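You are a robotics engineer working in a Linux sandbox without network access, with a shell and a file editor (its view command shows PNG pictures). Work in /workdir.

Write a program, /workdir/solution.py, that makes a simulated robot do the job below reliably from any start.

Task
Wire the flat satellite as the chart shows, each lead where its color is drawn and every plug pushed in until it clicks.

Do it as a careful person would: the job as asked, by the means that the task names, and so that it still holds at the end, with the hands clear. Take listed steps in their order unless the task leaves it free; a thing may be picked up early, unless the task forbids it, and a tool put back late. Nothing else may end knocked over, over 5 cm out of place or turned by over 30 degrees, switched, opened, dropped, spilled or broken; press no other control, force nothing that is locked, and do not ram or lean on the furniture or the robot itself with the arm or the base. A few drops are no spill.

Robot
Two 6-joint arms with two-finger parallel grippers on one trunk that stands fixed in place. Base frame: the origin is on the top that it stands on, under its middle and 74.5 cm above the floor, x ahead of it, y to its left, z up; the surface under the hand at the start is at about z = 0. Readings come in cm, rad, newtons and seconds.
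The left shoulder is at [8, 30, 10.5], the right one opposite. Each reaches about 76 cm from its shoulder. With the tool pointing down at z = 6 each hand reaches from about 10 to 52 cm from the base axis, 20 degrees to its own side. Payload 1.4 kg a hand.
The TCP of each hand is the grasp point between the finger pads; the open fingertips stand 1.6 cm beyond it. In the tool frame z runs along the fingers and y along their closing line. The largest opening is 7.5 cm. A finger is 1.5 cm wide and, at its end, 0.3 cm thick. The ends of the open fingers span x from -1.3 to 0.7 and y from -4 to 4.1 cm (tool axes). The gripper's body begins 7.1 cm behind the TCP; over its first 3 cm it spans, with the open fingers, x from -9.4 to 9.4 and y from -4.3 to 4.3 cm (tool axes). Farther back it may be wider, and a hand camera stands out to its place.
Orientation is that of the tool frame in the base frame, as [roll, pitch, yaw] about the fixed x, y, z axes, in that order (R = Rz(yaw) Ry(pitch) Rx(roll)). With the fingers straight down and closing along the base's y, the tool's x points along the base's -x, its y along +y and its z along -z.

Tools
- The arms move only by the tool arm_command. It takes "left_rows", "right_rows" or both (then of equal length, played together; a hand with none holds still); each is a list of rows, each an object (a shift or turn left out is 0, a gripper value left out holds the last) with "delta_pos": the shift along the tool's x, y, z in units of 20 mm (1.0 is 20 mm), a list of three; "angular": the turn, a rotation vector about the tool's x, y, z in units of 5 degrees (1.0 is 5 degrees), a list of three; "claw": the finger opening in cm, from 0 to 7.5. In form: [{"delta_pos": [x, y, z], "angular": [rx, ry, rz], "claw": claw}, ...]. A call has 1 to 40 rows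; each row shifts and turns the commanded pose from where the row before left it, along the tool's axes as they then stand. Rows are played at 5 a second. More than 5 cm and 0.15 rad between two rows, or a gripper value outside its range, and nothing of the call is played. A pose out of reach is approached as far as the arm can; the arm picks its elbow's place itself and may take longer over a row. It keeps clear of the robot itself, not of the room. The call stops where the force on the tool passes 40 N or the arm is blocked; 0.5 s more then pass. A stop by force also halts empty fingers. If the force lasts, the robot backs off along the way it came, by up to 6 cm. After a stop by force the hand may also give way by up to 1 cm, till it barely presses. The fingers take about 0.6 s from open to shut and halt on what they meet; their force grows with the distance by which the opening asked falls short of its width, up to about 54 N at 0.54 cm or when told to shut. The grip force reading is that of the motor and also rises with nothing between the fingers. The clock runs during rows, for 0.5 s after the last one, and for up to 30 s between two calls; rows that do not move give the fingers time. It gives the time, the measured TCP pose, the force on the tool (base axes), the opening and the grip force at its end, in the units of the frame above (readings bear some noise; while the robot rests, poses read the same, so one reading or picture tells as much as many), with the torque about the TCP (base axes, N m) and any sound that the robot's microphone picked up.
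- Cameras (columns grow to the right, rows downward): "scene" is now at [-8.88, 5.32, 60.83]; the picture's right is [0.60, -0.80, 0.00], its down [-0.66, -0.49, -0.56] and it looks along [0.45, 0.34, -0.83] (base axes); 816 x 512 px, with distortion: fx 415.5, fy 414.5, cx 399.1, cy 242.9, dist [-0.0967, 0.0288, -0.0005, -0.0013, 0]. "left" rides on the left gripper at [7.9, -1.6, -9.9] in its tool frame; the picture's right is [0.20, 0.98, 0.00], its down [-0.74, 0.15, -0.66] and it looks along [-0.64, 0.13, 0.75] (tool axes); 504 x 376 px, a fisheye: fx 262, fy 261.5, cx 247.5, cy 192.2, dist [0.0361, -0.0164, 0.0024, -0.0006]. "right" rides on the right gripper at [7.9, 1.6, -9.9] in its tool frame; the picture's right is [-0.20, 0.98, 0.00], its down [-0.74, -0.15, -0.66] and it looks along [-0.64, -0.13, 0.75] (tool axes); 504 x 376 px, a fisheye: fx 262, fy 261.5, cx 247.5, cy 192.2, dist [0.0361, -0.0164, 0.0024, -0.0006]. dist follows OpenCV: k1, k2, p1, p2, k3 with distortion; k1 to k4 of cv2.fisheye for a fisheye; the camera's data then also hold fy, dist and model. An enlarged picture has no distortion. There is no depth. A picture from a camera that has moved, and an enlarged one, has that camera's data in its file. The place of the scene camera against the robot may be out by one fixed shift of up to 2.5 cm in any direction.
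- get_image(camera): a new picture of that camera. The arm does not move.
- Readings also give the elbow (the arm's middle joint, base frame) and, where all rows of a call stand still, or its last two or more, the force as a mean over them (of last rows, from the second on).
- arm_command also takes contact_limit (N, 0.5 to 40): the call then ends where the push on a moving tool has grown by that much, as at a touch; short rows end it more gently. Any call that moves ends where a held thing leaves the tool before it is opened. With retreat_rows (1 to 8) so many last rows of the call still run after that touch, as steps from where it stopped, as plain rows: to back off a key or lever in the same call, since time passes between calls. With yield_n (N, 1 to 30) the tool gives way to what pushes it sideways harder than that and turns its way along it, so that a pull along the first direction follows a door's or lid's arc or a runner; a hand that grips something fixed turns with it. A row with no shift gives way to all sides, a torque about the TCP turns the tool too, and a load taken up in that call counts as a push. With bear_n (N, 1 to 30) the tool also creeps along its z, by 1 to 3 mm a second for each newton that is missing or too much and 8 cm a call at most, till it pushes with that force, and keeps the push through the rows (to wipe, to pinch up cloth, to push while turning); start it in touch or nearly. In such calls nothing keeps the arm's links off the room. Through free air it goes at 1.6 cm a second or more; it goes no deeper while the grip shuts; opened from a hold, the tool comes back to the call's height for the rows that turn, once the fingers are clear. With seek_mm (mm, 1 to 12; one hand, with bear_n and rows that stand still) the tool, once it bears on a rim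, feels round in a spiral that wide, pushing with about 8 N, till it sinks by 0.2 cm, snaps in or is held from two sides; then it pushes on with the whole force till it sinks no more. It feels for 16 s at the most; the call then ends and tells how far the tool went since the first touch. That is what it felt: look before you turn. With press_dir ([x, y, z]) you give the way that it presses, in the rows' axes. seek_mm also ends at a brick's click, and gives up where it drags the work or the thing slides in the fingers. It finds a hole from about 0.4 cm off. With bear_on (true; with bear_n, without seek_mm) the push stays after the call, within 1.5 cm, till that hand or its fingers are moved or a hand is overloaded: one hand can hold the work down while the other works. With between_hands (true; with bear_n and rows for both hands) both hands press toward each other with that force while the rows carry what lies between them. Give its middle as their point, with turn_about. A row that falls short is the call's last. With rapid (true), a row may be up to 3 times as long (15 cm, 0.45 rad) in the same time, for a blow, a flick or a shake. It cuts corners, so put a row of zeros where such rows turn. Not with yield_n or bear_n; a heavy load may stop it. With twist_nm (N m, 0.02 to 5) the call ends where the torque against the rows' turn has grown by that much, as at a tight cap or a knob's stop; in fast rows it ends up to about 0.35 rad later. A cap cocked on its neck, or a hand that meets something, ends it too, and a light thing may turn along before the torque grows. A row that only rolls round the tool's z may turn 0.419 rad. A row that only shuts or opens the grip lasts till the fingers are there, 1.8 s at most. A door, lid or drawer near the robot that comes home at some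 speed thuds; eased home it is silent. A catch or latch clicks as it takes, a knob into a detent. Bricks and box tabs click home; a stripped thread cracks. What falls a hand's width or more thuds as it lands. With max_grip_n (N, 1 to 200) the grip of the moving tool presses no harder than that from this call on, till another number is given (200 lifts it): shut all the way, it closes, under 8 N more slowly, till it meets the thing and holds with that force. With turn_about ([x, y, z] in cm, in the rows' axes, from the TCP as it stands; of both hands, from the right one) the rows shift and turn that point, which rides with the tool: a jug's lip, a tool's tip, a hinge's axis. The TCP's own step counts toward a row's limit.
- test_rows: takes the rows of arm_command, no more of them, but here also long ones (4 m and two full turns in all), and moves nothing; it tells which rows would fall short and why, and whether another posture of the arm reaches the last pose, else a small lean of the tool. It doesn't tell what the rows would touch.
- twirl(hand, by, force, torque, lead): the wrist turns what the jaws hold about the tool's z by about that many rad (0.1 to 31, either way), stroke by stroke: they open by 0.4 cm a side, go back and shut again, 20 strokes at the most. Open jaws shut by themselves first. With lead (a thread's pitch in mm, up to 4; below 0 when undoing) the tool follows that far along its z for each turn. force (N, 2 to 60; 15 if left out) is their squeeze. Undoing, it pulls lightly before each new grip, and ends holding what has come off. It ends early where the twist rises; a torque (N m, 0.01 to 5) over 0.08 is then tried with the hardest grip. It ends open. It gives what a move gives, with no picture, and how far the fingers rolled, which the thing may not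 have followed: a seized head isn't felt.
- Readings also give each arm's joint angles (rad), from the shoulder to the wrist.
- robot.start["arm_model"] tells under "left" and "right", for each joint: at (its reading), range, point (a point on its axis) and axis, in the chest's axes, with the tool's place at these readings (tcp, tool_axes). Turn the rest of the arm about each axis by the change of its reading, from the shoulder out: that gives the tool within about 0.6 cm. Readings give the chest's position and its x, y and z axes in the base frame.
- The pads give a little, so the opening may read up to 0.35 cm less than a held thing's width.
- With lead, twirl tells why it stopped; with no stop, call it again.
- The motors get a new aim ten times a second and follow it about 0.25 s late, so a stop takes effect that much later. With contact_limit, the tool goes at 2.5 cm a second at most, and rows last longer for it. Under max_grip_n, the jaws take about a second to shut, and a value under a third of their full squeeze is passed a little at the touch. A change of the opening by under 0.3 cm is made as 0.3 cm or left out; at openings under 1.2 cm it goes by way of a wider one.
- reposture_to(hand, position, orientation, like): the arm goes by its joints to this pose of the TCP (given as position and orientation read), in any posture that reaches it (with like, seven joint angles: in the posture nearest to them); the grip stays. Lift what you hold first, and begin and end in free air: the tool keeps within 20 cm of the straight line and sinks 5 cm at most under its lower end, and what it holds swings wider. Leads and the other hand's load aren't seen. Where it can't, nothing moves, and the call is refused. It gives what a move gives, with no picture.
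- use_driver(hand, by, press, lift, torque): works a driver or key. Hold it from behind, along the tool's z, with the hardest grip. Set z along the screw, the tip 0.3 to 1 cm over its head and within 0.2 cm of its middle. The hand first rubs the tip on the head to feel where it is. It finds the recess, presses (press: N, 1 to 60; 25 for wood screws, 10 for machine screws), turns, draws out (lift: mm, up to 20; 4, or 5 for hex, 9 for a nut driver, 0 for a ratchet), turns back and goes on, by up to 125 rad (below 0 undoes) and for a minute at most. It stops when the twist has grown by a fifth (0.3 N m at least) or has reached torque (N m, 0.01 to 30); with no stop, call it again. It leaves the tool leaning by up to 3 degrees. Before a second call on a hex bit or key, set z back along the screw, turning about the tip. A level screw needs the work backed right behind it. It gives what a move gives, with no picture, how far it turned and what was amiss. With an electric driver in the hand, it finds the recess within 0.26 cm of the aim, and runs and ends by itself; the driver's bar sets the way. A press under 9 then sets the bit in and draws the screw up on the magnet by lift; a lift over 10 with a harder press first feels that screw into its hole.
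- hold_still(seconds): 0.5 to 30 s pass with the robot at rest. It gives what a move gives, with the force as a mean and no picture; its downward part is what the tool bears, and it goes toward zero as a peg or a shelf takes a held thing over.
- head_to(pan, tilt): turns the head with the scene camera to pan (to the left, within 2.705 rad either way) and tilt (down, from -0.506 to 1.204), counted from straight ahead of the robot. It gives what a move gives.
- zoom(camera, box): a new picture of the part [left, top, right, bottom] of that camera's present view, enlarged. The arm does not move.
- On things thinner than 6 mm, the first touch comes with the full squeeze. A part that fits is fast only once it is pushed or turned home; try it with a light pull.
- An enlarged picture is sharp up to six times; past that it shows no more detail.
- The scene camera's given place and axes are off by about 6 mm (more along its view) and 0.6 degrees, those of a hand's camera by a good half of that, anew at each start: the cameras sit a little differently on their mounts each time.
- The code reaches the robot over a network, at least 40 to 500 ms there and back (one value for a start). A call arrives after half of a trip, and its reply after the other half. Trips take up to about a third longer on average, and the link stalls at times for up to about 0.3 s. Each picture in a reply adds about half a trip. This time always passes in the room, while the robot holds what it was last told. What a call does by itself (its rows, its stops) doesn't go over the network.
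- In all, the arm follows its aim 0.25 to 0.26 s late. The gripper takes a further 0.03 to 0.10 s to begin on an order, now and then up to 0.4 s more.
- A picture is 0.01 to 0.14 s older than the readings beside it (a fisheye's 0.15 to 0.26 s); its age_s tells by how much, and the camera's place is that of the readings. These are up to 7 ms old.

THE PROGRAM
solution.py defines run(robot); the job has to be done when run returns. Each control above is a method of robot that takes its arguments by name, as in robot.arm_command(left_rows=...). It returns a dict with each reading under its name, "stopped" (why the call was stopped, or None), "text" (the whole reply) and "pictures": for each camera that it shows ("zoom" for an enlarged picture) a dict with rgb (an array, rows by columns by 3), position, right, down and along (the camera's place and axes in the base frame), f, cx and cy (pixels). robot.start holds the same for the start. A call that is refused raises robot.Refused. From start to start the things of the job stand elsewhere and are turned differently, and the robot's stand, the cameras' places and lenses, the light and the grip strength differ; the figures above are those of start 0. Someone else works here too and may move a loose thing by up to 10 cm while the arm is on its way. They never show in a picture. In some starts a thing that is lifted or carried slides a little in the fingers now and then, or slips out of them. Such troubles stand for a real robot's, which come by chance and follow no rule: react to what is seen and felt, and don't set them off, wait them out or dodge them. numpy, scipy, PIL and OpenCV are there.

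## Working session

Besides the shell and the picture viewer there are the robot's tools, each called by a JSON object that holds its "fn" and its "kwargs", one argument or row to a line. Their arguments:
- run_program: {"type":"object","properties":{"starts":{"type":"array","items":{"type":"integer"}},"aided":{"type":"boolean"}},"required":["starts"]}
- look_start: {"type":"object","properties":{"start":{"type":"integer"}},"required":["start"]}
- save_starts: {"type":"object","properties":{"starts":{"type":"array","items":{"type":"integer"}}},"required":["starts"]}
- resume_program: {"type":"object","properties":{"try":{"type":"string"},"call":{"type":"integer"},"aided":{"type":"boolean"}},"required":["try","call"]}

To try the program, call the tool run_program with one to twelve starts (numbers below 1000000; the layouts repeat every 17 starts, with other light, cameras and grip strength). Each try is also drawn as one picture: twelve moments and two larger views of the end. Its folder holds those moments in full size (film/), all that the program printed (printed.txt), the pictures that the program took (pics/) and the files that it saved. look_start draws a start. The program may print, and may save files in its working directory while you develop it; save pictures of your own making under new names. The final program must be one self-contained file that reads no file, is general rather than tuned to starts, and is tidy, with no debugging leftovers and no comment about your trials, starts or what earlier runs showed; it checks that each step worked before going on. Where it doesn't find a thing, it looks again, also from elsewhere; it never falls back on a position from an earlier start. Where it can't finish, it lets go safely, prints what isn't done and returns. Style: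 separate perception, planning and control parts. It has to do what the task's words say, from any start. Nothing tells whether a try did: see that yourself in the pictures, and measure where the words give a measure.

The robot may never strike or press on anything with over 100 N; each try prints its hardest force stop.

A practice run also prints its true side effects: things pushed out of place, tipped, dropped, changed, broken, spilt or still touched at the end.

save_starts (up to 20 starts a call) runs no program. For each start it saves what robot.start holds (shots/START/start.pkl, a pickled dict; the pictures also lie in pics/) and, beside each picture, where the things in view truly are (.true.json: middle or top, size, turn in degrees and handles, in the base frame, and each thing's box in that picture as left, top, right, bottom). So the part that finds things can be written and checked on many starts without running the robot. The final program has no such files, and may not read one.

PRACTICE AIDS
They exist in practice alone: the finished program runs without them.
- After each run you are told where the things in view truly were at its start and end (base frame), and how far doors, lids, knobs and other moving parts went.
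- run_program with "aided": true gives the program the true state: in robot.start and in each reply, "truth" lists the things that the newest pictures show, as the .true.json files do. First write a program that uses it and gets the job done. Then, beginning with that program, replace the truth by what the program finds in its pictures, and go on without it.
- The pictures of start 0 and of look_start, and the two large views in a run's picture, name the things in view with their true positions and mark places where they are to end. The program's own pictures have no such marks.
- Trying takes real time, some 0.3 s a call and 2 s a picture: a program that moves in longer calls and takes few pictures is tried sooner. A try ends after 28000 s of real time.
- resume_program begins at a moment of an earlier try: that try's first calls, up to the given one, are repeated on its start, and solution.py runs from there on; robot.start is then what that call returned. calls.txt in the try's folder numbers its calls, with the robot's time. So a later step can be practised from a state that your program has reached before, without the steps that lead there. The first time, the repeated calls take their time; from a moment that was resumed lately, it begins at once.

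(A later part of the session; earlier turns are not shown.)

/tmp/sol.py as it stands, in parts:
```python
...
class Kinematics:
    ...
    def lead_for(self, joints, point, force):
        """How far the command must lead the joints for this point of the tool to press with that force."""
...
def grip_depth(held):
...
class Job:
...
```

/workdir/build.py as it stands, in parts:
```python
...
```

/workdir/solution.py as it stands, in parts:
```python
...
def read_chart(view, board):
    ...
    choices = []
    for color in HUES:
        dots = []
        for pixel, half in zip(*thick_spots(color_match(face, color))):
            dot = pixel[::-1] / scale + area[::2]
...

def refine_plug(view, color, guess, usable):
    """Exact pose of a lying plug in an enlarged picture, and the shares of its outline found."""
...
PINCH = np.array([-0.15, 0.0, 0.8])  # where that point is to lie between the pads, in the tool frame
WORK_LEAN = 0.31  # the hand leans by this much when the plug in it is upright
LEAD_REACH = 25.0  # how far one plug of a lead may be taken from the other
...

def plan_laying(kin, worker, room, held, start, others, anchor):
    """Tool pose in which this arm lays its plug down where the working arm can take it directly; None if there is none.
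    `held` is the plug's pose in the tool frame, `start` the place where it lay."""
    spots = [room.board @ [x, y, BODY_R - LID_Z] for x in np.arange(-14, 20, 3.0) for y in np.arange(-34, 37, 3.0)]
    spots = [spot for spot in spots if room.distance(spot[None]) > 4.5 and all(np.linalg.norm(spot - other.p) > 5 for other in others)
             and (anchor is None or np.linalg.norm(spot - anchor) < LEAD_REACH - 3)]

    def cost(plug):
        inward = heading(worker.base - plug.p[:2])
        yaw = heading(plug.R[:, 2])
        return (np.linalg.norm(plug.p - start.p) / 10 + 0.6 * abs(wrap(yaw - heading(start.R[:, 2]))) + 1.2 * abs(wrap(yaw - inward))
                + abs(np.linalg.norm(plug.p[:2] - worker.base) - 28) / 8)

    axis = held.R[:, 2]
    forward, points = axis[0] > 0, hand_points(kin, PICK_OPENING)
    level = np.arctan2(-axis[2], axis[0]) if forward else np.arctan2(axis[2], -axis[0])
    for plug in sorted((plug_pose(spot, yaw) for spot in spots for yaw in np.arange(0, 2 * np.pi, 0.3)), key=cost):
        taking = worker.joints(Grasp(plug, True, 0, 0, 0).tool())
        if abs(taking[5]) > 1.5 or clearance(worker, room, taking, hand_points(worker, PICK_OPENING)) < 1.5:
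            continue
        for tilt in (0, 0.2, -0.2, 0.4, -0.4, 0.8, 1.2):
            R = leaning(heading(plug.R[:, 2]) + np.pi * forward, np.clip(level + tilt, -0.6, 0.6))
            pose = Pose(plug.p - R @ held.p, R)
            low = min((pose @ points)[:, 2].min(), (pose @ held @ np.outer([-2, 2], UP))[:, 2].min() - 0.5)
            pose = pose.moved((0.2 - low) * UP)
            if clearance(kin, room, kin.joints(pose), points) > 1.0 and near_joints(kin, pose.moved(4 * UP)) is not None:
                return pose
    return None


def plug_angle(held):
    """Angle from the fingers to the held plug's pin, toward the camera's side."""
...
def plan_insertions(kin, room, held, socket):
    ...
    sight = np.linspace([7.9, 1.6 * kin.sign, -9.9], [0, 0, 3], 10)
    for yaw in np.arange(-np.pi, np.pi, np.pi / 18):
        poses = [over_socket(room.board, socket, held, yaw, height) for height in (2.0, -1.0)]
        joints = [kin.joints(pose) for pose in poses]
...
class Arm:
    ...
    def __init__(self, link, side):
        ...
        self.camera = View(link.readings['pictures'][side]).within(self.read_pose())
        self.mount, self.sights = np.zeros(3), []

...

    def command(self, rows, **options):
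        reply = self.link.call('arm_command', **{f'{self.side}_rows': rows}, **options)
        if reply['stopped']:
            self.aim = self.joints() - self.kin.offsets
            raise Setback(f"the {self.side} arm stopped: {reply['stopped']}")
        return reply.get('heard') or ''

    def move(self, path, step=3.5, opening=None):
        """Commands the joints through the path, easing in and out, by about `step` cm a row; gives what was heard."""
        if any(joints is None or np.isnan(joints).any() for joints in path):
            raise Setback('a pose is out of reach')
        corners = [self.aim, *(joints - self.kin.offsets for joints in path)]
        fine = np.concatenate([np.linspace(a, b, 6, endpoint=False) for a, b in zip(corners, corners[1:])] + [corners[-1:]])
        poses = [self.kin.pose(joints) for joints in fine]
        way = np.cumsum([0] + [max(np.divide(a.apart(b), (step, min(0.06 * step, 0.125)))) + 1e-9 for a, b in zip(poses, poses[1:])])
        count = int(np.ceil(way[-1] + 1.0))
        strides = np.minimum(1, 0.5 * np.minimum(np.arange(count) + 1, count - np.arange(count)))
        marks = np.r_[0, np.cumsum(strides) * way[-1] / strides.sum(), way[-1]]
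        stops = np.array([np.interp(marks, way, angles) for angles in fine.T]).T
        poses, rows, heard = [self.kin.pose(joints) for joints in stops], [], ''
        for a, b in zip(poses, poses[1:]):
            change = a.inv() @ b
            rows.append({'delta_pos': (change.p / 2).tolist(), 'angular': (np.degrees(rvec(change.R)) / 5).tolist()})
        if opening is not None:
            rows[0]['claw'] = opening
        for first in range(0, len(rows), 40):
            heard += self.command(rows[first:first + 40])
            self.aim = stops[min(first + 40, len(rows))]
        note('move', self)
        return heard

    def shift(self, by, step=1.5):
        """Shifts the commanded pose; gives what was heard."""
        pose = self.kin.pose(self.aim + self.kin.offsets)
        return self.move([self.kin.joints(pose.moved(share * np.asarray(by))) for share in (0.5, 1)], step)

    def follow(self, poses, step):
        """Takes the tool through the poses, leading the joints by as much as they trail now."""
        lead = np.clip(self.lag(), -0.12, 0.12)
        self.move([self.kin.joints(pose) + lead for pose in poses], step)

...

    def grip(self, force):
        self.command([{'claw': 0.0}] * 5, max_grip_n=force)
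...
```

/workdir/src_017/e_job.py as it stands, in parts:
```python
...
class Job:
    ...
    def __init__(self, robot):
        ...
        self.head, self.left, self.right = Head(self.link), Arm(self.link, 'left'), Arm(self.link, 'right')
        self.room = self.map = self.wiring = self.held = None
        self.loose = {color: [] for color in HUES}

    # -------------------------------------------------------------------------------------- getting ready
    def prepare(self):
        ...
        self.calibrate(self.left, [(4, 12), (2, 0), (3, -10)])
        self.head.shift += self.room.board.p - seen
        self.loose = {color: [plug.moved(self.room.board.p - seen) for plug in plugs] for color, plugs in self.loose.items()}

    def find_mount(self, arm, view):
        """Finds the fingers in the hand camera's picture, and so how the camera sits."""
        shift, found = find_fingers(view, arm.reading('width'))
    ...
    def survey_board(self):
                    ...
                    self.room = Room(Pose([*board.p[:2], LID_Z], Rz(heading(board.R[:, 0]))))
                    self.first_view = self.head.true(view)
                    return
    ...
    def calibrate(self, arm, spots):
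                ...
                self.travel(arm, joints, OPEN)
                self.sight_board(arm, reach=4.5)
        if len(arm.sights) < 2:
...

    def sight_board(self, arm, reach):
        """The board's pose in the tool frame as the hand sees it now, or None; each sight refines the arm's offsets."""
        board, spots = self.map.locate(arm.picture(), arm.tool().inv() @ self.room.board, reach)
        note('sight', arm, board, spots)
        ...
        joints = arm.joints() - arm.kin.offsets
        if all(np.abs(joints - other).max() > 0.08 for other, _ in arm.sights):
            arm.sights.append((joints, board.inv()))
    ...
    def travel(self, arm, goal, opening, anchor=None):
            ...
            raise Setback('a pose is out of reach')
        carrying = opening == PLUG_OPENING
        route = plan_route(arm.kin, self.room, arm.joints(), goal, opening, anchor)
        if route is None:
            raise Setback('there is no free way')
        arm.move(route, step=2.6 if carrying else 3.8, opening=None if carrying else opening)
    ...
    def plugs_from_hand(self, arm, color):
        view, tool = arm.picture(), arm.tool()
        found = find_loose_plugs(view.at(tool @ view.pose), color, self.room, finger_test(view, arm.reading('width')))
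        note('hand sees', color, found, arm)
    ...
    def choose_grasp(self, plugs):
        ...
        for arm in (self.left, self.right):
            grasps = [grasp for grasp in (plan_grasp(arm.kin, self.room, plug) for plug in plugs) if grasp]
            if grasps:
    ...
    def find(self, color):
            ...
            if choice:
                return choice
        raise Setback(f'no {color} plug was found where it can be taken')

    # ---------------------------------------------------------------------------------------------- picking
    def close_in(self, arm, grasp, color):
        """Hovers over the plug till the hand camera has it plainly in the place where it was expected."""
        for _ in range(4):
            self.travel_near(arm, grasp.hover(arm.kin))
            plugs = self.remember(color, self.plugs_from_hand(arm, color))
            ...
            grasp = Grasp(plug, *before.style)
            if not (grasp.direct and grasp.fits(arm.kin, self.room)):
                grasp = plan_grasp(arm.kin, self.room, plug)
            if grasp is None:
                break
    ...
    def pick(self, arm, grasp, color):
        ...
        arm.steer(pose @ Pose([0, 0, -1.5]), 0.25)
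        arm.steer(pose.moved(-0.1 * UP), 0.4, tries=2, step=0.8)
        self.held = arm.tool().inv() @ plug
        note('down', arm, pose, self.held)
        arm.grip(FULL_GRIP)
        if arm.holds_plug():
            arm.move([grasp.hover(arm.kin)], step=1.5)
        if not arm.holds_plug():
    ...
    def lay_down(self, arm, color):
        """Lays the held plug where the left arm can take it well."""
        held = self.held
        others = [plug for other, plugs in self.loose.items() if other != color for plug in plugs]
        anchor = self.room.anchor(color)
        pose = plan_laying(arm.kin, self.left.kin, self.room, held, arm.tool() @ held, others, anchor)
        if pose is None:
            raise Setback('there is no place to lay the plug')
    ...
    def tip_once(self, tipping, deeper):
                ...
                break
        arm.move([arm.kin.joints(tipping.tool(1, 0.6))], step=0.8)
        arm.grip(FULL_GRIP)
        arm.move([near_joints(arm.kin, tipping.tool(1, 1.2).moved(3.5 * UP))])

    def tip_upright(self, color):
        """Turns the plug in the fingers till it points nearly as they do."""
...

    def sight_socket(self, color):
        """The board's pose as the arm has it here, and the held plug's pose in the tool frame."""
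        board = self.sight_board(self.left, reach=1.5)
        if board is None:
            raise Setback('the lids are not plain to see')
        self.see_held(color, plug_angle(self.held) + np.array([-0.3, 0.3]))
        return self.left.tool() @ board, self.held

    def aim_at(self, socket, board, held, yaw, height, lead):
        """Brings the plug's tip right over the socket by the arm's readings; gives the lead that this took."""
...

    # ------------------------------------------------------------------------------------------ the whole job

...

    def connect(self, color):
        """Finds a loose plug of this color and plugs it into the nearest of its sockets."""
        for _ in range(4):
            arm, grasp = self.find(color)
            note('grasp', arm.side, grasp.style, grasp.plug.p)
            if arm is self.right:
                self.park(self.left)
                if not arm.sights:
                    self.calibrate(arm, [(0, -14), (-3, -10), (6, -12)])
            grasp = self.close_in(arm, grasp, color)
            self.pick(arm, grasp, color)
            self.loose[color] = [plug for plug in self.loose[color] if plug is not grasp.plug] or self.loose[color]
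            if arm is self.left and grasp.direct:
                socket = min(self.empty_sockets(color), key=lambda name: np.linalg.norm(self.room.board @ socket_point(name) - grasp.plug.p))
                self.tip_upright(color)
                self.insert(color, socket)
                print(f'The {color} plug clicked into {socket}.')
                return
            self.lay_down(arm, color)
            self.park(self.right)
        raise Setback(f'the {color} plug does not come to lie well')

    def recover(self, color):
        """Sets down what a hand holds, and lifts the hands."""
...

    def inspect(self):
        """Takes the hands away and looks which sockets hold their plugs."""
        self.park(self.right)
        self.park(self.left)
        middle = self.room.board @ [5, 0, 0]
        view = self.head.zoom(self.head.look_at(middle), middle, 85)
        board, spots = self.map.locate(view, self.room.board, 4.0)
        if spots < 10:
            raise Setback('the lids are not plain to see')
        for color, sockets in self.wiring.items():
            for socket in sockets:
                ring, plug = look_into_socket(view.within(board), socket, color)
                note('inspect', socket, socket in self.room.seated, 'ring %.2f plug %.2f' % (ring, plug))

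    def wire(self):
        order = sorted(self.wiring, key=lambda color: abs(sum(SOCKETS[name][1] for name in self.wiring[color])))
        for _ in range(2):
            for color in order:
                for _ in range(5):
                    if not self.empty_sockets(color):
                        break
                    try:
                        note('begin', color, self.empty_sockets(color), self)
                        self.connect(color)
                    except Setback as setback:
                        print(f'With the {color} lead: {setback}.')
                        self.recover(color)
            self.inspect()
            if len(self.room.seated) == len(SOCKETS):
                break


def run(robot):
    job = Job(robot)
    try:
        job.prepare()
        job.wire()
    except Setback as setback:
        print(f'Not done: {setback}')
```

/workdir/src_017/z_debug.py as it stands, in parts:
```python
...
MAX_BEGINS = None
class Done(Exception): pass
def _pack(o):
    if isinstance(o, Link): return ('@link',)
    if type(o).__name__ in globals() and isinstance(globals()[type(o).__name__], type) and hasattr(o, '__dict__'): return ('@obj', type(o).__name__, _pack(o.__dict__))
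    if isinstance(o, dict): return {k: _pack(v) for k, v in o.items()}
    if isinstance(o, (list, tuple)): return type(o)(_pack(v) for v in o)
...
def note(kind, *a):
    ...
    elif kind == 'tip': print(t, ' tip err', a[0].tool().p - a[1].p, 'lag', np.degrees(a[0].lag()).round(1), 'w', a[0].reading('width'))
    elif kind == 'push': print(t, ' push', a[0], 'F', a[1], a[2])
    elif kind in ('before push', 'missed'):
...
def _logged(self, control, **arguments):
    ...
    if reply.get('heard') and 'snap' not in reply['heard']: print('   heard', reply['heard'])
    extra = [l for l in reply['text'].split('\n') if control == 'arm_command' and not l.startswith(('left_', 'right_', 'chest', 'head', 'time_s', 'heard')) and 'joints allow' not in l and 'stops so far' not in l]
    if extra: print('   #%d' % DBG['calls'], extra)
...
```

```bash
cd /workdir; for s in 7 8 10 11; do grep -B7 -A0 "missed  TRUE" runs/017_start$s/printed.txt | cut -c1-160; grep -A14 "missed  TRUE" runs/017_start$s/printed.txt | grep "before push"; echo; done; grep -B6 -A0 "missed  TRUE" runs/017_start0/printed.txt | cut -c1-200 | head -30
```

```text
77s #42 held [0.36 0.01 2.06] th 14.9 [1.   0.47 0.96] w 1.34 at [32.9  24.72  6.73] tilt 1 TRUE [35.2, 25.1, 6.9] yaw -179 tilt 1
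81s #43 aim [-0.08 -0.11 -0.07]
84s #44 aim [-0.01  0.02 -0.09]
84s #44 before push  TRUE [34.9, 25.0, 6.2] yaw -179 tilt 0
86s #45  push [ 0.28 -0.01 -0.1 ] F [2.3, 0.4, 7.4] 
88s #46  push [ 0.25 -0.05 -0.17] F [0.2, 2.7, 13.4] 
90s #47  push [ 0.26 -0.04 -0.25] F [-2.2, 0.5, 17.0] 
90s #47 missed  TRUE [35.2, 25.0, 5.9] yaw -179 tilt 2
100s #54 before push  TRUE [35.1, 25.0, 6.1] yaw -178 tilt 1

503s #287 held [0.26 0.02 1.36] th 27.5 [1.   0.75 0.84] w 1.36 at [34.   25.1   8.49] tilt 1 TRUE [33.6, 24.9, 8.4] yaw -266 tilt 0
507s #289 sight 66 [ 0.03 -0.05  0.02] [0.14 0.05 0.06]
507s #290 held [0.28 0.02 1.29] th 27.1 [1.  0.5 1. ] w 1.36 at [33.88 24.83  7.08] tilt 1 TRUE [33.5, 24.6, 7.0] yaw -267 tilt 1
510s #291 aim [-0.04 -0.07 -0.08]
510s #291 before push  TRUE [33.5, 24.4, 6.1] yaw -267 tilt 1
512s #292  push [ 0.06 -0.12  0.04] F [-0.9, 0.4, 9.2] 
514s #293  push [ 0.08 -0.14  0.  ] F [-3.8, 1.6, 15.6] 
514s #293 missed  TRUE [33.6, 24.4, 5.9] yaw -267 tilt 1
524s #300 before push  TRUE [33.5, 24.5, 6.1] yaw -267 tilt 2

136s #84 aim [-0.04  0.11 -0.32]
139s #85 aim [ 0.01  0.08 -0.06]
139s #85 before push  TRUE [44.9, 15.3, 6.2] yaw -223 tilt 0
141s #86  push [ 0.25 -0.04 -0.07] F [3.8, -1.1, 5.4] 
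142s #87  push [ 0.24 -0.06 -0.11] F [2.5, -0.6, 10.0] 
144s #88  push [ 0.26 -0.06 -0.14] F [-0.5, -0.2, 11.7] 
146s #89  push [ 0.25 -0.08 -0.22] F [-1.4, 1.3, 15.1] 
146s #89 missed  TRUE [45.1, 15.2, 5.9] yaw -223 tilt 3
165s #100 before push  TRUE [45.0, 15.3, 6.4] yaw -223 tilt 0

368s #249 aim [ 0.06 -0.05  0.07]
368s #249 before push  TRUE [40.0, 9.6, 6.3] yaw -169 tilt 1
369s #250  push [ 0.12 -0.14 -0.08] F [0.9, -0.9, 5.1] 
371s #251  push [ 0.12 -0.18 -0.13] F [-1.6, 0.8, 9.3] 
373s #252  push [ 0.15 -0.2  -0.17] F [-2.2, 1.3, 12.9] 
374s #253  push [ 0.32 -0.26 -0.2 ] F [-3.8, 3.1, 14.7] 
376s #254  push [ 0.75 -0.43 -0.21] F [-5.8, 4.3, 16.4] 
376s #254 missed  TRUE [40.4, 9.4, 5.9] yaw -168 tilt 5
--
620s #412 aim [ 0.1  -0.07  0.33]
623s #413 aim [-0.09 -0.05 -0.07]
625s #414 aim [ 0.01 -0.01  0.  ]
625s #414 before push  TRUE [28.3, 14.3, 6.3] yaw -136 tilt 0
627s #415  push [-0.08 -0.09 -0.09] F [0.4, 0.5, 8.9] 
629s #416  push [-0.05 -0.09 -0.13] F [-2.3, 0.6, 14.4] 
630s #417  push [-0.05 -0.11 -0.17] F [-4.3, 3.7, 20.1] 
630s #417 missed  TRUE [28.3, 14.4, 5.9] yaw -136 tilt 1
390s #263 before push  TRUE [40.0, 9.7, 6.4] yaw -168 tilt 0
643s #426 before push  TRUE [28.3, 14.5, 6.5] yaw -135 tilt 2

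   #219 ['stops so far: 1, the hardest at 53 N']
395s #219  push [-0.08  0.05 -0.59] F [-2.0, -0.1, 15.7] 
   #220 ['stops so far: 1, the hardest at 53 N']
397s #220  push [-0.08  0.05 -0.59] F [-2.9, 0.1, 15.1] 
   #221 ['stops so far: 1, the hardest at 53 N']
399s #221  push [-0.09  0.06 -0.61] F [-2.9, 0.2, 15.5] 
399s #221 missed  TRUE [23.4, 24.5, 5.3] yaw -200 tilt 1
--
413s #229 aim [-0.01  0.   -0.03]
413s #229 before push  TRUE [23.7, 24.5, 6.0] yaw -200 tilt 2
   #230 ['stops so far: 1, the hardest at 53 N']
415s #230  push [ 0.01 -0.02  0.18] F [-1.9, 0.5, 10.9] 
   #231 ['stops so far: 1, the hardest at 53 N']
417s #231  push [-0.02  0.02 -0.01] F [-2.4, 1.1, 19.3] 
417s #231 missed  TRUE [23.7, 24.5, 5.9] yaw -200 tilt 1
--
   #245 ['stops so far: 1, the hardest at 53 N']
442s #245  push [-0.13  0.01 -0.62] F [-4.1, 0.7, 14.2] 
   #246 ['stops so far: 1, the hardest at 53 N']
444s #246  push [-0.13  0.01 -0.62] F [-3.3, 1.5, 14.5] 
   #247 ['stops so far: 1, the hardest at 53 N']
446s #247  push [-0.13  0.01 -0.62] F [-3.1, 1.6, 13.8] 
446s #247 missed  TRUE [23.5, 24.5, 5.3] yaw -199 tilt 2
--
   #262 ['stops so far: 1, the hardest at 53 N']
476s #262  push [-0.14 -0.01 -0.32] F [-0.4, 1.1, 8.5] 
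   #263 ['stops so far: 1, the hardest at 53 N']
478s #263  push [-0.13 -0.01 -0.32] F [0.5, -0.7, 10.0] 
   #264 ['stops so far: 1, the hardest at 53 N']
479s #264  push [-0.13 -0.01 -0.32] F [-0.6, -0.3, 9.8] 
```

```bash
cd /workdir; python3 - <<'EOF'
from ed import *
sub(C,"for yaw in np.arange(-np.pi, np.pi, np.pi / 18):\n        poses = [over_socket(room.board, socket, held, yaw, height) for height in (2.0, -1.0)]",
      "for yaw in np.arange(-np.pi, np.pi, np.pi / 36):\n        poses = [over_socket(room.board, socket, held, yaw, height) for height in (2.0, -1.0)]")
block(C,'def plan_laying','def plug_angle','''def plan_laying(kin, worker, room, held, start, others, anchor):
    """Tool pose in which this arm lays its plug down where the working arm can take it directly; None if there is none.
    `held` is the plug's pose in the tool frame, `start` its pose where it lay, `others` are points on the other leads."""
    choices = []
    for x, y in itertools.product(np.arange(-17, 20, 3.0), np.arange(-34, 40, 3.0)):
        spot = room.board @ [x, y, BODY_R - LID_Z]
        if room.distance(spot[None]) > 5.5 and (anchor is None or np.linalg.norm(spot - anchor) < LEAD_REACH - 2):
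            inward = worker.base - spot[:2]
            cost = (np.linalg.norm(spot - start.p) / 10 + abs(np.linalg.norm(inward) - 28) / 8
                    - 0.6 * np.linalg.norm(others - spot, axis=1).min(initial=5))
            choices += [(cost + 0.6 * abs(wrap(yaw - heading(start.R[:, 2]))) + 1.2 * abs(wrap(yaw - heading(inward))), tuple(spot), yaw)
                        for yaw in np.arange(0, 2 * np.pi, 0.3)]
    axis = held.R[:, 2]
    forward, points = axis[0] > 0, hand_points(kin, PICK_OPENING)
    level = np.arctan2(-axis[2], axis[0]) if forward else np.arctan2(axis[2], -axis[0])
    for _, spot, yaw in sorted(choices):
        taking = worker.joints(Grasp(plug_pose(spot, yaw), True).tool())
        if abs(taking[5]) > 1.5 or clearance(worker, room, taking, hand_points(worker, PICK_OPENING)) < 2.0:
            continue
        for tilt in (0, 0.2, -0.2, 0.4, -0.4, 0.8, 1.2):
            R = leaning(yaw + np.pi * forward, np.clip(level + tilt, -0.6, 0.6))
            pose = Pose(spot - R @ held.p, R)
            pose = pose.moved((0.2 - min((pose @ points)[:, 2].min(), underside(pose @ held))) * UP)
            if clearance(kin, room, kin.joints(pose), points) > 1.0 and near_joints(kin, pose.moved(4 * UP)) is not None:
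                return pose
    return None


''')
sub(B,'''def refine_plug(''','''def find_cable(view, color):
    """Points on the table where the picture shows this lead's color."""
    rows, cols = np.nonzero(color_match(view.rgb, color) > 0.5)
    return view.on_plane(np.c_[cols, rows][::4], 0.3)


def refine_plug(''')

block(D,'    def command(self','    def shift(self','''    def command(self, rows, **options):
        """Plays the rows; gives the number of the row that fell short, if one did."""
        reply = self.link.call('arm_command', **{f'{self.side}_rows': rows}, **options)
        self.heard += reply.get('heard') or ''
        if reply['stopped']:
            self.aim = self.joints() - self.kin.offsets
            raise Setback(f"the {self.side} arm {reply['stopped']}")
        short = re.search(r'out of reach.*?row (\\d+)', reply['text'])
        return short and int(short[1])

    def play(self, stops, opening):
        """Commands the joints through these stops, one row each."""
        poses = [self.kin.pose(joints) for joints in stops]
        changes = [a.inv() @ b for a, b in zip(poses, poses[1:])]
        rows = [{'delta_pos': (change.p / 2).tolist(), 'angular': (np.degrees(rvec(change.R)) / 5).tolist()} for change in changes]
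        if opening is not None:
            rows[0]['claw'] = opening
        short = self.command(rows)
        self.aim = stops[-1]
        if short:
            self.aim = np.clip(self.joints() - self.kin.offsets, *np.sort(stops[short - 1:short + 1], axis=0))
            if self.kin.pose(self.aim).apart(poses[-1])[0] > 1.2:
                raise Setback(f'the {self.side} arm fell short')

    def move(self, path, step=3.5, opening=None):
        """Commands the joints through the path, easing in and out, by about `step` cm a row."""
        if any(joints is None or np.isnan(joints).any() for joints in path):
            raise Setback('a pose is out of reach')
        low, high = self.kin.range.T
        corners = [self.aim, *(np.clip(joints - self.kin.offsets, low + 0.025, high - 0.025) for joints in path)]
        fine = np.concatenate([np.linspace(a, b, 6, endpoint=False) for a, b in zip(corners, corners[1:])] + [corners[-1:]])
        poses = [self.kin.pose(joints) for joints in fine]
        way = np.cumsum([0] + [max(np.divide(a.apart(b), (step, min(0.06 * step, 0.125)))) + 1e-9 for a, b in zip(poses, poses[1:])])
        count = int(np.ceil(way[-1] + 1.0))
        strides = np.minimum(1, 0.5 * np.minimum(np.arange(count) + 1, count - np.arange(count)))
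        marks = np.r_[0, np.cumsum(strides) * way[-1] / strides.sum(), way[-1]]
        stops = np.array([np.interp(marks, way, angles) for angles in fine.T]).T
        for first in range(0, len(stops) - 1, 40):
            self.play(stops[first:first + 41], opening)
        note('move', self)

    def settle(self):
        """In free air, where the joints are close to their command: puts right what is believed of that."""
        if np.abs(self.lag()).max() > 0.045:
            note('resync', np.degrees(self.lag()))
            self.aim = self.joints() - self.kin.offsets

''')
block(D,'    def shift(self','    def follow(self','')
sub(D,'''    def grip(self, force):''','''    def press(self, pose, point, lead):
        """Commands a pose that lies beyond what this point of the tool bears on, with the joints leading so
        that the force already there acts straight down; gives the force then reached."""
        def force():
            torques = self.kin.STIFFNESS * per_newton
            return max(0.0, (self.kin.STIFFNESS * (self.lag() - lead)) @ torques / (torques @ torques))

        per_newton = self.kin.lead_for(self.joints(), point, -UP)
        self.move([self.kin.joints(pose) + lead + max(0.0, force() - 1.5) * per_newton], step=0.4)
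        return force()

    def grip(self, force):''')
sub(D,"self.mount, self.sights = np.zeros(3), []","self.mount, self.sights, self.heard = np.zeros(3), [], ''")

sub(E,'''        self.room = self.map = self.wiring = self.held = None
        self.loose = {color: [] for color in HUES}
''','''        self.room = self.map = self.wiring = self.first_view = None
        self.loose = {color: [] for color in HUES}
        self.taken = self.held = None  # the plug in the hand: its pose where it lay, and in the tool frame
        self.failed_grasps, self.failed_walls = [], []
''')
sub(E,'''        self.head.shift += self.room.board.p - seen
        self.loose = {color: [plug.moved(self.room.board.p - seen) for plug in plugs] for color, plugs in self.loose.items()}
''','''        self.head.shift += self.room.board.p - seen
        self.first_view = self.head.true(self.first_view)
        for color in HUES:
            self.remember(color, find_loose_plugs(self.first_view, color, self.room))
''')
sub(E,"self.first_view = self.head.true(view)","self.first_view = view")
sub(E,'''                for color in HUES:
                    self.remember(color, find_loose_plugs(self.first_view, color, self.room))
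                return''','''                return''')
sub(E,"self.sight_board(arm, reach=4.5)","self.sight_board(arm, arm.picture(), reach=4.5)")
sub(E,"def sight_board(self, arm, reach):","def sight_board(self, arm, view, reach):")
sub(E,"self.map.locate(arm.picture(), arm.tool()","self.map.locate(view, arm.tool()")
sub(E,"if all(np.abs(joints - other).max() > 0.08 for other, _ in arm.sights):","if spots >= 20 and all(np.abs(joints - other).max() > 0.08 for other, _ in arm.sights):")
sub(E,"self.sight_board(self.left, reach=1.5)","self.sight_board(self.left, self.left.picture(), reach=1.5)")
sub(E,'''        carrying = opening == PLUG_OPENING
''','''        carrying = opening == PLUG_OPENING
        if not carrying and arm.tool().p[2] > 4:
            arm.settle()
''')
sub(E,'''        view, tool = arm.picture(), arm.tool()
        found = find_loose''','''        view = arm.picture()
        self.sight_board(arm, view, reach=2.5)
        tool = arm.tool()
        found = find_loose''')
sub(E,"plan_grasp(arm.kin, self.room, plug) for plug in plugs","plan_grasp(arm.kin, self.room, plug, self.failed_grasps) for plug in plugs")
sub(E,'''                return choice
        raise Setback''','''                return choice
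        self.failed_grasps.clear()
        raise Setback''')
sub(E,'''            if not (grasp.direct and grasp.fits(arm.kin, self.room)):
                grasp = plan_grasp(arm.kin, self.room, plug)
''','''            if not grasp.fits(arm.kin, self.room, -0.3) or not (grasp.direct or looks):
                grasp = plan_grasp(arm.kin, self.room, plug, self.failed_grasps[:-1])
''')
sub(E,'''        for _ in range(4):
            self.travel_near''','''        for looks in range(5):
            self.travel_near''')
sub(E,'''        arm.steer(pose.moved(-0.1 * UP), 0.4, tries=2, step=0.8)
        self.held = arm.tool().inv() @ plug
        note('down', arm, pose, self.held)
''','''        arm.steer(pose.moved(-0.1 * UP), 0.55, tries=2, step=0.8)
        self.taken, self.held = plug, arm.tool().inv() @ plug
        note('down', arm, pose, self.held)
        if arm.tool().p[2] > pose.p[2] + 1.5:
            raise Setback('the fingers did not get down to the plug')
''')
sub(E,'''        held = self.held
        others = [plug for other, plugs in self.loose.items() if other != color for plug in plugs]
        anchor = self.room.anchor(color)
        pose = plan_laying(arm.kin, self.left.kin, self.room, held, arm.tool() @ held, others, anchor)
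''','''        held, anchor, view = self.held, self.room.anchor(color), arm.picture()
        others = [find_cable(view, other) for view in (self.first_view, view.at(arm.tool() @ view.pose))
                  for other in HUES if other != color and self.room.anchor(other) is None]
        pose = plan_laying(arm.kin, self.left.kin, self.room, held, self.taken, np.concatenate([np.empty((0, 3)), *others]), anchor)
''')
sub(E,'''        arm.move([arm.kin.joints(tipping.tool(1, 0.6))], step=0.8)
        arm.grip(FULL_GRIP)
        arm.move([near_joints(arm.kin, tipping.tool(1, 1.2).moved(3.5 * UP))])
''','''        arm.grip(FULL_GRIP)
        arm.move([arm.kin.joints(tipping.tool(1, 0.8)), near_joints(arm.kin, tipping.tool(1, 1.2).moved(3.5 * UP))], step=1.5)
''')
block(E,'    def tip_upright','    def sight_socket','''    def tip_upright(self, color, socket):
        """Turns the plug in the fingers till it points nearly as they do."""
        arm, anchor = self.left, self.room.anchor(color)
        wall = plan_tipping(arm.kin, self.room, self.held, arm.tool().p, anchor, self.failed_walls)
        if wall is None:
            raise Setback('no box is free to tip the plug against')
        note('wall', wall)
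        self.failed_walls.append(wall)
        self.travel(arm, near_joints(arm.kin, Tipping(self.room.board, wall, self.held).tool(0, 1.2).moved(3.5 * UP)), PLUG_OPENING, anchor)
        self.see_held(color, (0.3, 2.1))
        for deeper in (0.1, 0.4, 0.7):
            if grip_depth(self.held) < (0.12 if deeper < 0.2 else 0.35):
                break
            tipping = Tipping(self.room.board, wall, self.held)
            self.tip_once(tipping, deeper)
            self.see_held(color, (-0.5, tipping.angle + 0.3))
            if plug_angle(self.held) < WORK_LEAN + 0.25 and plan_insertions(arm.kin, self.room, self.held, socket):
                break
        if plug_angle(self.held) > MOST_LEAN:
            raise Setback('the plug does not turn upright in this grip')
        self.failed_walls.pop()

''')
sub(C,"WORK_LEAN = 0.31  # the hand leans by this much when the plug in it is upright","WORK_LEAN, MOST_LEAN = 0.31, 0.76  # how far the hand should lean, and may lean, when the plug in it is upright")
block(E,'    def aim_at','    # ------------------------------------------------------------------------------------------ the whole job','''    def aim_at(self, pose, tip, lead):
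        """Brings the tool to the pose with this point of it just in place, by the arm's readings; gives the lead that this took."""
        arm = self.left
        for gain in (1.0, 0.7, 0.6, 0.5, 0.5):
            lead = lead + gain * arm.creep(pose, lead)
            miss = arm.tool() @ tip - pose @ tip
            note('aim', miss)
            if np.linalg.norm(miss[:2]) < 0.08 and abs(miss[2]) < 0.3:
                break
        return lead

    def push(self, pose, tip, lead):
        """Pushes the plug straight down from the pose in which its tip is level with the socket; tells whether it clicked."""
        arm, depth = self.left, 0.2
        for _ in range(12):
            force = arm.press(pose.moved(-(depth + 0.55) * UP), tip, lead)
            miss = arm.tool() @ tip - pose @ tip
            depth = max(0.0, -miss[2])
            note('push', miss, arm.reading('force'), '%.1f' % force, arm.heard)
            if 'snap' in arm.heard or 'click' in arm.heard:
                return True
            if force > (30 if depth > 0.3 else 11) or np.linalg.norm(miss[:2]) > 0.7:
                break
        return False

    def insert(self, color, socket, rounds):
        """Aims and pushes, as long as the plug stays upright enough in the fingers; tells whether it clicked."""
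        arm, anchor = self.left, self.room.anchor(color)
        yaws = plan_insertions(arm.kin, self.room, self.held, socket)
        if not yaws:
            raise Setback(f'the hand cannot get at {socket}')
        yaw, lead = next((yaw for yaw in yaws if abs(yaw - yaws[0]) >= 0.3 * rounds), yaws[0]), np.zeros(6)
        note('yaw', socket, np.degrees(yaw).round())
        self.travel(arm, arm.kin.joints(over_socket(self.room.board, socket, self.held, yaw, 2.0)), PLUG_OPENING, anchor)
        arm.heard = ''
        for beyond in (0.0, 0.0, 0.15, -0.15):
            for height in (0.6, 0.3):
                board = self.sight_socket(color)
                if plug_angle(self.held) > MOST_LEAN:
                    return False
                pose = over_socket(board, socket, self.held, yaw, 0.0).moved(board.R @ Rz(yaw) @ [beyond, 0, 0])
                if height > 0.5:
                    lead = lead + arm.creep(pose.moved(height * UP), lead)
            tip = self.held @ [0, 0, PIN_END]
            lead = self.aim_at(pose.moved(height * UP), tip, lead)
            note('before push', color, socket, arm)
            if self.push(pose, tip, lead):
                return True
            note('missed', color, socket, arm)
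            arm.move([arm.joints(), arm.kin.joints(pose.moved(1.8 * UP))], step=1.0)
        return False

    def plug_in(self, color, socket):
        """Takes the held plug from lying to clicked home, and lets it go."""
        for rounds in range(3):
            if plug_angle(self.held) > WORK_LEAN + 0.25:
                self.tip_upright(color, socket)
            if self.insert(color, socket, rounds):
                self.room.seated[socket] = color
                print(f'The {color} plug clicked into {socket}.')
                return self.let_go()
        raise Setback(f'the {color} plug did not click into {socket}')

    def let_go(self):
        """Eases the push, opens the fingers and draws them off the cable."""
        arm = self.left
        arm.move([arm.joints()], step=1.0)
        arm.open(PICK_OPENING)
        pose = arm.tool()
        back, points = unit([*pose.R[:2, 0], 0]), hand_points(arm.kin, PICK_OPENING)
        for out in (1.0, 0.5, 0.0):
            path = [near_joints(arm.kin, pose.moved(out * far * back + up * UP)) for far, up in ((1, 2.5), (3, 6))]
            if all(joints is not None and hand_gap(arm.kin, self.room, joints, points) > 0.3 for joints in path):
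                break
        arm.move([joints for joints in path if joints is not None], step=2.0)

''')
sub(E,'''        """The board's pose as the arm has it here, and the held plug's pose in the tool frame."""''','''        """The board's pose as the arm has it here; measures the held plug as well."""''')
sub(E,"return self.left.tool() @ board, self.held","return self.left.tool() @ board")
sub(E,"self.see_held(color, plug_angle(self.held) + np.array([-0.3, 0.3]))","self.see_held(color, plug_angle(self.held) + np.array([-0.4, 0.5]))")
block(E,'    def connect','    def recover','''    def connect(self, color):
        """Finds a loose plug of this color and plugs it into the nearest of its sockets."""
        for _ in range(4):
            arm, grasp = self.find(color)
            note('grasp', arm.side, grasp.style, grasp.plug.p)
            if arm is self.right:
                self.park(self.left)
                if not arm.sights:
                    self.calibrate(arm, [(0, -14), (-3, -10), (6, -12)])
            self.failed_grasps.append(grasp)
            grasp = self.failed_grasps[-1] = self.close_in(arm, grasp, color)
            self.pick(arm, grasp, color)
            self.failed_grasps.clear()
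            self.loose[color] = [plug for plug in self.loose[color] if plug is not grasp.plug] or self.loose[color]
            if arm is self.left and grasp.direct:
                sockets = self.empty_sockets(color)
                return self.plug_in(color, min(sockets, key=lambda name: np.linalg.norm(self.room.board @ socket_point(name) - grasp.plug.p)))
            self.lay_down(arm, color)
            self.park(self.right)
        raise Setback(f'the {color} plug does not come to lie well')

''')
block(E,'    def inspect',None,'''    def inspect(self):
        """Takes the hands away and strikes off the plugs that are no longer in their sockets."""
        self.park(self.right)
        self.park(self.left)
        middle = self.room.board @ [5, 0, 0]
        view = self.head.zoom(self.head.look_at(middle), middle, 85)
        board, spots = self.map.locate(view, self.room.board, 4.0)
        if spots < 10:
            raise Setback('the lids are not plain to see')
        for socket, color in list(self.room.seated.items()):
            ring, plug = look_into_socket(view.within(board), socket, color)
            note('inspect', socket, 'ring %.2f plug %.2f' % (ring, plug))
            if ring > 0.7 and plug < 0.1:
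                print(f'The {color} plug has come out of {socket}.')
                del self.room.seated[socket]

    def wire(self, color):
        """Plugs in both ends of a lead, starting afresh after each setback."""
        setbacks = 0
        self.failed_walls.clear()
        while self.empty_sockets(color) and setbacks < 6:
            try:
                note('begin', color, self.empty_sockets(color), self)
                self.connect(color)
            except Setback as setback:
                print(f'With the {color} lead: {setback}.')
                setbacks += 1
                self.recover(color)

    def wire_all(self):
        """Wires the leads from the middle of the board outward, so that those already in are least in the way."""
        for _ in range(3):
            for color in sorted(self.wiring, key=lambda color: abs(sum(SOCKETS[name][1] for name in self.wiring[color]))):
                self.wire(color)
            try:
                self.inspect()
            except Setback as setback:
                print(f'While checking the sockets: {setback}.')
                self.recover(color)
            else:
                if len(self.room.seated) == len(SOCKETS):
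                    return print('All leads are plugged in.')
        left = [f'{socket} ({color})' for color in self.wiring for socket in self.empty_sockets(color)]
        raise Setback(f"still open: {', '.join(left)}" if left else 'the last check of the sockets')


def run(robot):
    job = Job(robot)
    try:
        job.prepare()
        job.wire_all()
    except Setback as setback:
        print(f'Not done: {setback}.')
''')
# debug log to file
sub(Z,"class Done(Exception): pass","""class Done(Exception): pass
import builtins
def print(*a, **k):
    with open('log.txt', 'a') as f: builtins.print(*a, file=f)
    if str(a[0]).lstrip().startswith(('With ', 'While', 'Not done', 'All leads', 'END', 'Traceback')): builtins.print(str(a[0]).strip()[:110], *a[1:])""")
sub(Z,"""print(t, ' push', a[0], 'F', a[1], a[2])""","""print(t, ' push', a[0], 'F', *a[1:])""")
sub(Z,"job.wire()","job.wire_all()")
sub(Z,"""if control == 'arm_command' and not l.startswith(""","""if control == 'arm_command' and not l.startswith(""")
EOF
grep -n "heard\|shift(" src/[de]*.py; python3 build.py MAX_REAL=2300; python3 -m pyflakes solution.py 2>/dev/null | head
```

```text
src/d_control.py:67:        self.mount, self.sights, self.heard = np.zeros(3), [], ''
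src/d_control.py:103:        self.heard += reply.get('heard') or ''
src/e_job.py:316:            note('push', miss, arm.reading('force'), '%.1f' % force, arm.heard)
src/e_job.py:317:            if 'snap' in arm.heard or 'click' in arm.heard:
src/e_job.py:332:        arm.heard = ''
```

```bash
cd /workdir; ls; wc -l src/*.py solution.py; cat build.py
```

```text
build.py
dev
ed.py
exp_probe.py
exp_stiff.py
mont.py
pics
pm.py
runs
shots
solution.py
src
src_016
src_017
start0
v
   176 src/a_geometry.py
   501 src/b_perception.py
   292 src/c_planning.py
   183 src/d_control.py
   470 src/e_job.py
    83 src/z_debug.py
  1705 solution.py
  3410 total
import glob,sys,re
src=''.join(open(f).read() for f in sorted(glob.glob('/workdir/src/[a-y]_*.py')))
if sys.argv[1:]==['final']:
    src=''.join(l for l in src.splitlines(True) if not l.lstrip().startswith('note('))
else:
    dbg=open('/workdir/src/z_debug.py').read()
    for a in sys.argv[1:]:
        k,v=a.split('=',1)
        if k=='RESUME':
            r,c=v.split(':'); v=repr(glob.glob(f'/workdir/runs/{r}*')[0]+f'/ck{c}.pkl')
        dbg=dbg.replace(f'{k} = None',f'{k} = {v}',1)
    src+=dbg
compile(src,'solution.py','exec'); open('/workdir/solution.py','w').write(src)
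```

```bash
cd /workdir; cat src/a_geometry.py
```

```text
"""Wires the flat satellite as its chart shows.

Each plug is picked up lying, tipped upright against the side of a box, steered over its socket by the
hand camera and pushed in until it clicks. Lengths are in cm, angles in rad, forces in N.
"""
import copy
import itertools
import re

import cv2
import numpy as np
from scipy.optimize import least_squares
from scipy.spatial.transform import Rotation

# ======================================================================================================
# The things of the job, and geometry
# ======================================================================================================

# Board frame: origin in the COMPUTER LINK socket on the lids, x to the back, y to the left.
# The sockets are listed as the chart draws them: back row, then front row, each from left to right.
SOCKETS = {
    'POWER BAT': (11.6, 15.5), 'POWER A': (11.6, 10.5), 'POWER B': (11.6, 5.5),
    'RADIO POWER': (11.6, -4.2), 'RADIO LINK': (11.6, -9.8), 'BATTERY OUT': (0, 14),
    'COMPUTER POWER': (0, 5), 'COMPUTER LINK': (0, 0), 'COMPUTER SUN': (0, -5), 'SENSOR OUT': (0, -13.5)}
BOXES = {
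    'POWER': (6.6, 14.0, 2.8, 18.2), 'RADIO': (6.6, 14.0, -13.0, -1.0), 'BATTERY': (-5.0, 2.4, 9.8, 18.2),
    'COMPUTER': (-5.0, 2.4, -7.7, 7.7), 'SENSOR': (-5.0, 2.4, -17.0, -10.0)}
LID_COLORS = {'POWER': (190, 125, 35), 'RADIO': (200, 200, 205), 'BATTERY': (40, 130, 135),
              'COMPUTER': (45, 45, 48), 'SENSOR': (110, 112, 120)}
LID_Z, RING_RADIUS = 3.6, 1.05
BOARD_AREA = (-7.0, 16.0, -19.0, 20.0)
CHART_FOOT, CHART_LEAN, CHART_HEIGHT, CHART_HALF_WIDTH = 16.0, 0.6, 27.0, 22.0

# Plug frame: origin in the middle of the colored body, z toward the pin.
BODY_R, BODY_END, PIN_R, PIN_END = 0.74, 1.3, 0.395, 2.3
RELIEF_R, RELIEF_END = (0.43, 0.29), -2.3
# Hue range in degrees and least saturation of each lead color.
HUES = {'red': (-14, 10.5, 0.45), 'orange': (11, 25, 0.45), 'yellow': (38, 60, 0.45),
        'green': (112, 160, 0.33), 'blue': (203, 235, 0.42)}

# One finger near its end, in the tool frame; y counts outward from its pad.
FINGER = np.array([[0.6, 0, 1.6], [-0.5, 0, 1.6], [-2.7, 0, -1], [0.6, 0, -1],
                   [0.6, 0.24, 1.6], [-0.5, 0.24, 1.6], [-2.7, 0.8, -1], [0.6, 0.75, -1]])
UP = np.array([0.0, 0.0, 1.0])
DOWN = np.diag([-1.0, 1.0, -1.0])


def unit(v):
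    return np.asarray(v, float) / np.linalg.norm(v)


def rotv(v):
    return cv2.Rodrigues(np.asarray(v, float))[0]


def rvec(R):
    return Rotation.from_matrix(R).as_rotvec()


def Rx(a):
    return rotv([a, 0, 0])


def Ry(a):
    return rotv([0, a, 0])


def Rz(a):
    return rotv([0, 0, a])


def heading(v):
    return np.arctan2(v[1], v[0])


def wrap(angle):
    return (angle + np.pi) % (2 * np.pi) - np.pi


class Pose:
    """A frame; `a @ b` takes a pose or points given in it to the outer frame."""

    def __init__(self, p, R=np.eye(3)):
        self.p, self.R = np.array(p, float), np.array(R, float)

    def __matmul__(self, other):
        if isinstance(other, Pose):
            return Pose(self.p + self.R @ other.p, self.R @ other.R)
        return np.asarray(other, float) @ self.R.T + self.p

    def inv(self):
        return Pose(-self.R.T @ self.p, self.R.T)

    def moved(self, shift):
        return Pose(self.p + shift, self.R)

    def toward(self, other, share):
        return Pose(self.p + share * (other.p - self.p), self.R @ rotv(share * rvec(self.R.T @ other.R)))

    def apart(self, other):
        """Distance and angle to another pose."""
        return np.linalg.norm(self.p - other.p), np.linalg.norm(rvec(self.R.T @ other.R))


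def plug_pose(middle, yaw, rise=0.0):
    """A plug whose pin points along the yaw, and above the level by the rise."""
    return Pose(middle, Rz(yaw) @ Ry(np.pi / 2 - rise))


def underside(plug):
    """Height of a plug's lowest point."""
    rise = plug.R[2, 2]
    rims = ((PIN_END, PIN_R), (BODY_END, BODY_R), (-BODY_END, BODY_R))
    return plug.p[2] + min(z * rise - radius * np.sqrt(1 - rise ** 2) for z, radius in rims)


def socket_point(name, height=0.0):
    return np.array([*SOCKETS[name], height])


class Kinematics:
    """One arm, from the robot's own model of it. A joint truly stands at its reading plus its offset."""
    JOINTS = [0, 1, 3, 4, 5, 6]
    STIFFNESS = np.array([8000, 8000, 8000, 1000, 1000, 1000])  # N cm per rad

    def __init__(self, model, chest):
        self.at, self.range, axes, points = (np.array(model[key])[self.JOINTS] for key in ('at', 'range', 'axis', 'point'))
        self.axes, self.points = axes / np.linalg.norm(axes, axis=1, keepdims=True), points + chest
        self.tool = Pose(np.add(model['tcp'], chest), Rotation.from_matrix(np.transpose(model['tool_axes'])).as_matrix())
        base, shoulder, elbow, bend, side, roll = self.points
        wrist = side + self.axes[4] * ((roll - side) @ self.axes[4])
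        self.sign, self.base = np.sign(self.axes[0, 2]), base[:2]
        self.shoulder = np.array([np.linalg.norm((shoulder - base)[:2]), shoulder[2]])
        self.lengths = np.linalg.norm([elbow - shoulder, bend - elbow, wrist - bend], axis=1)
        forearm = (bend - elbow) @ Rz(self.sign * self.at[0])
        self.crook = self.at[1] + self.at[2] - np.arctan2(forearm[0], forearm[2])
        self.wrist = self.tool.inv() @ wrist
        self.offsets = np.zeros(6)

    def pose(self, joints):
        pose = self.tool
        for point, axis, angle in zip(self.points[::-1], self.axes[::-1], (joints - self.at)[::-1]):
            turn = rotv(axis * angle)
            pose = Pose(point - turn @ point, turn) @ pose
        return pose

    def joints(self, pose):
        """Joint angles for a tool pose, limits aside; NaN where it is too far."""
        wrist = pose @ self.wrist
        azimuth = heading(wrist[:2] - self.base)
        R = Rz(-azimuth) @ pose.R
        pitch, side = np.arctan2(R[0, 2], R[2, 2]) % (2 * np.pi), np.arcsin(np.clip(R[1, 2], -1, 1))
        roll = heading((Ry(pitch - np.pi) @ Rx(side) @ DOWN).T @ R[:, 0])
        upper, fore, link = self.lengths
        out, up = [np.linalg.norm(wrist[:2] - self.base), wrist[2]] - self.shoulder - link * np.array([np.sin(pitch), np.cos(pitch)])
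        cosine = (out ** 2 + up ** 2 - upper ** 2 - fore ** 2) / (2 * upper * fore)
        bend = np.arccos(cosine) if abs(cosine) < 0.98 else np.nan
        shoulder = np.arctan2(out, up) - np.arctan2(fore * np.sin(bend), upper + fore * np.cos(bend))
        elbow = bend + self.crook
        return np.array([self.sign * azimuth, shoulder, elbow, pitch - shoulder - elbow, np.pi / 2 - self.sign * side, self.sign * roll])

    def lead_for(self, joints, point, force):
        """How far the command must lead the joints for this point of the tool to press with that force."""
        here = self.pose(joints) @ point
        return np.array([(self.pose(joints + step) @ point - here) @ force for step in 1e-4 * np.eye(6)]) / 1e-4 / self.STIFFNESS

    def margin(self, joints):
        """How far the true joints are from their nearest limit."""
        low, high = self.range.T + self.offsets
        return np.nan_to_num(np.min([joints - low, high - joints]), nan=-1.0)

    def upper_arm(self, joints):
        """Shoulder and elbow."""
        out, up = self.shoulder[:, None] + np.outer([np.sin(joints[1]), np.cos(joints[1])], [0, self.lengths[0]])
        azimuth = self.sign * joints[0]
        return np.c_[self.base + np.outer(out, [np.cos(azimuth), np.sin(azimuth)]), up]
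```

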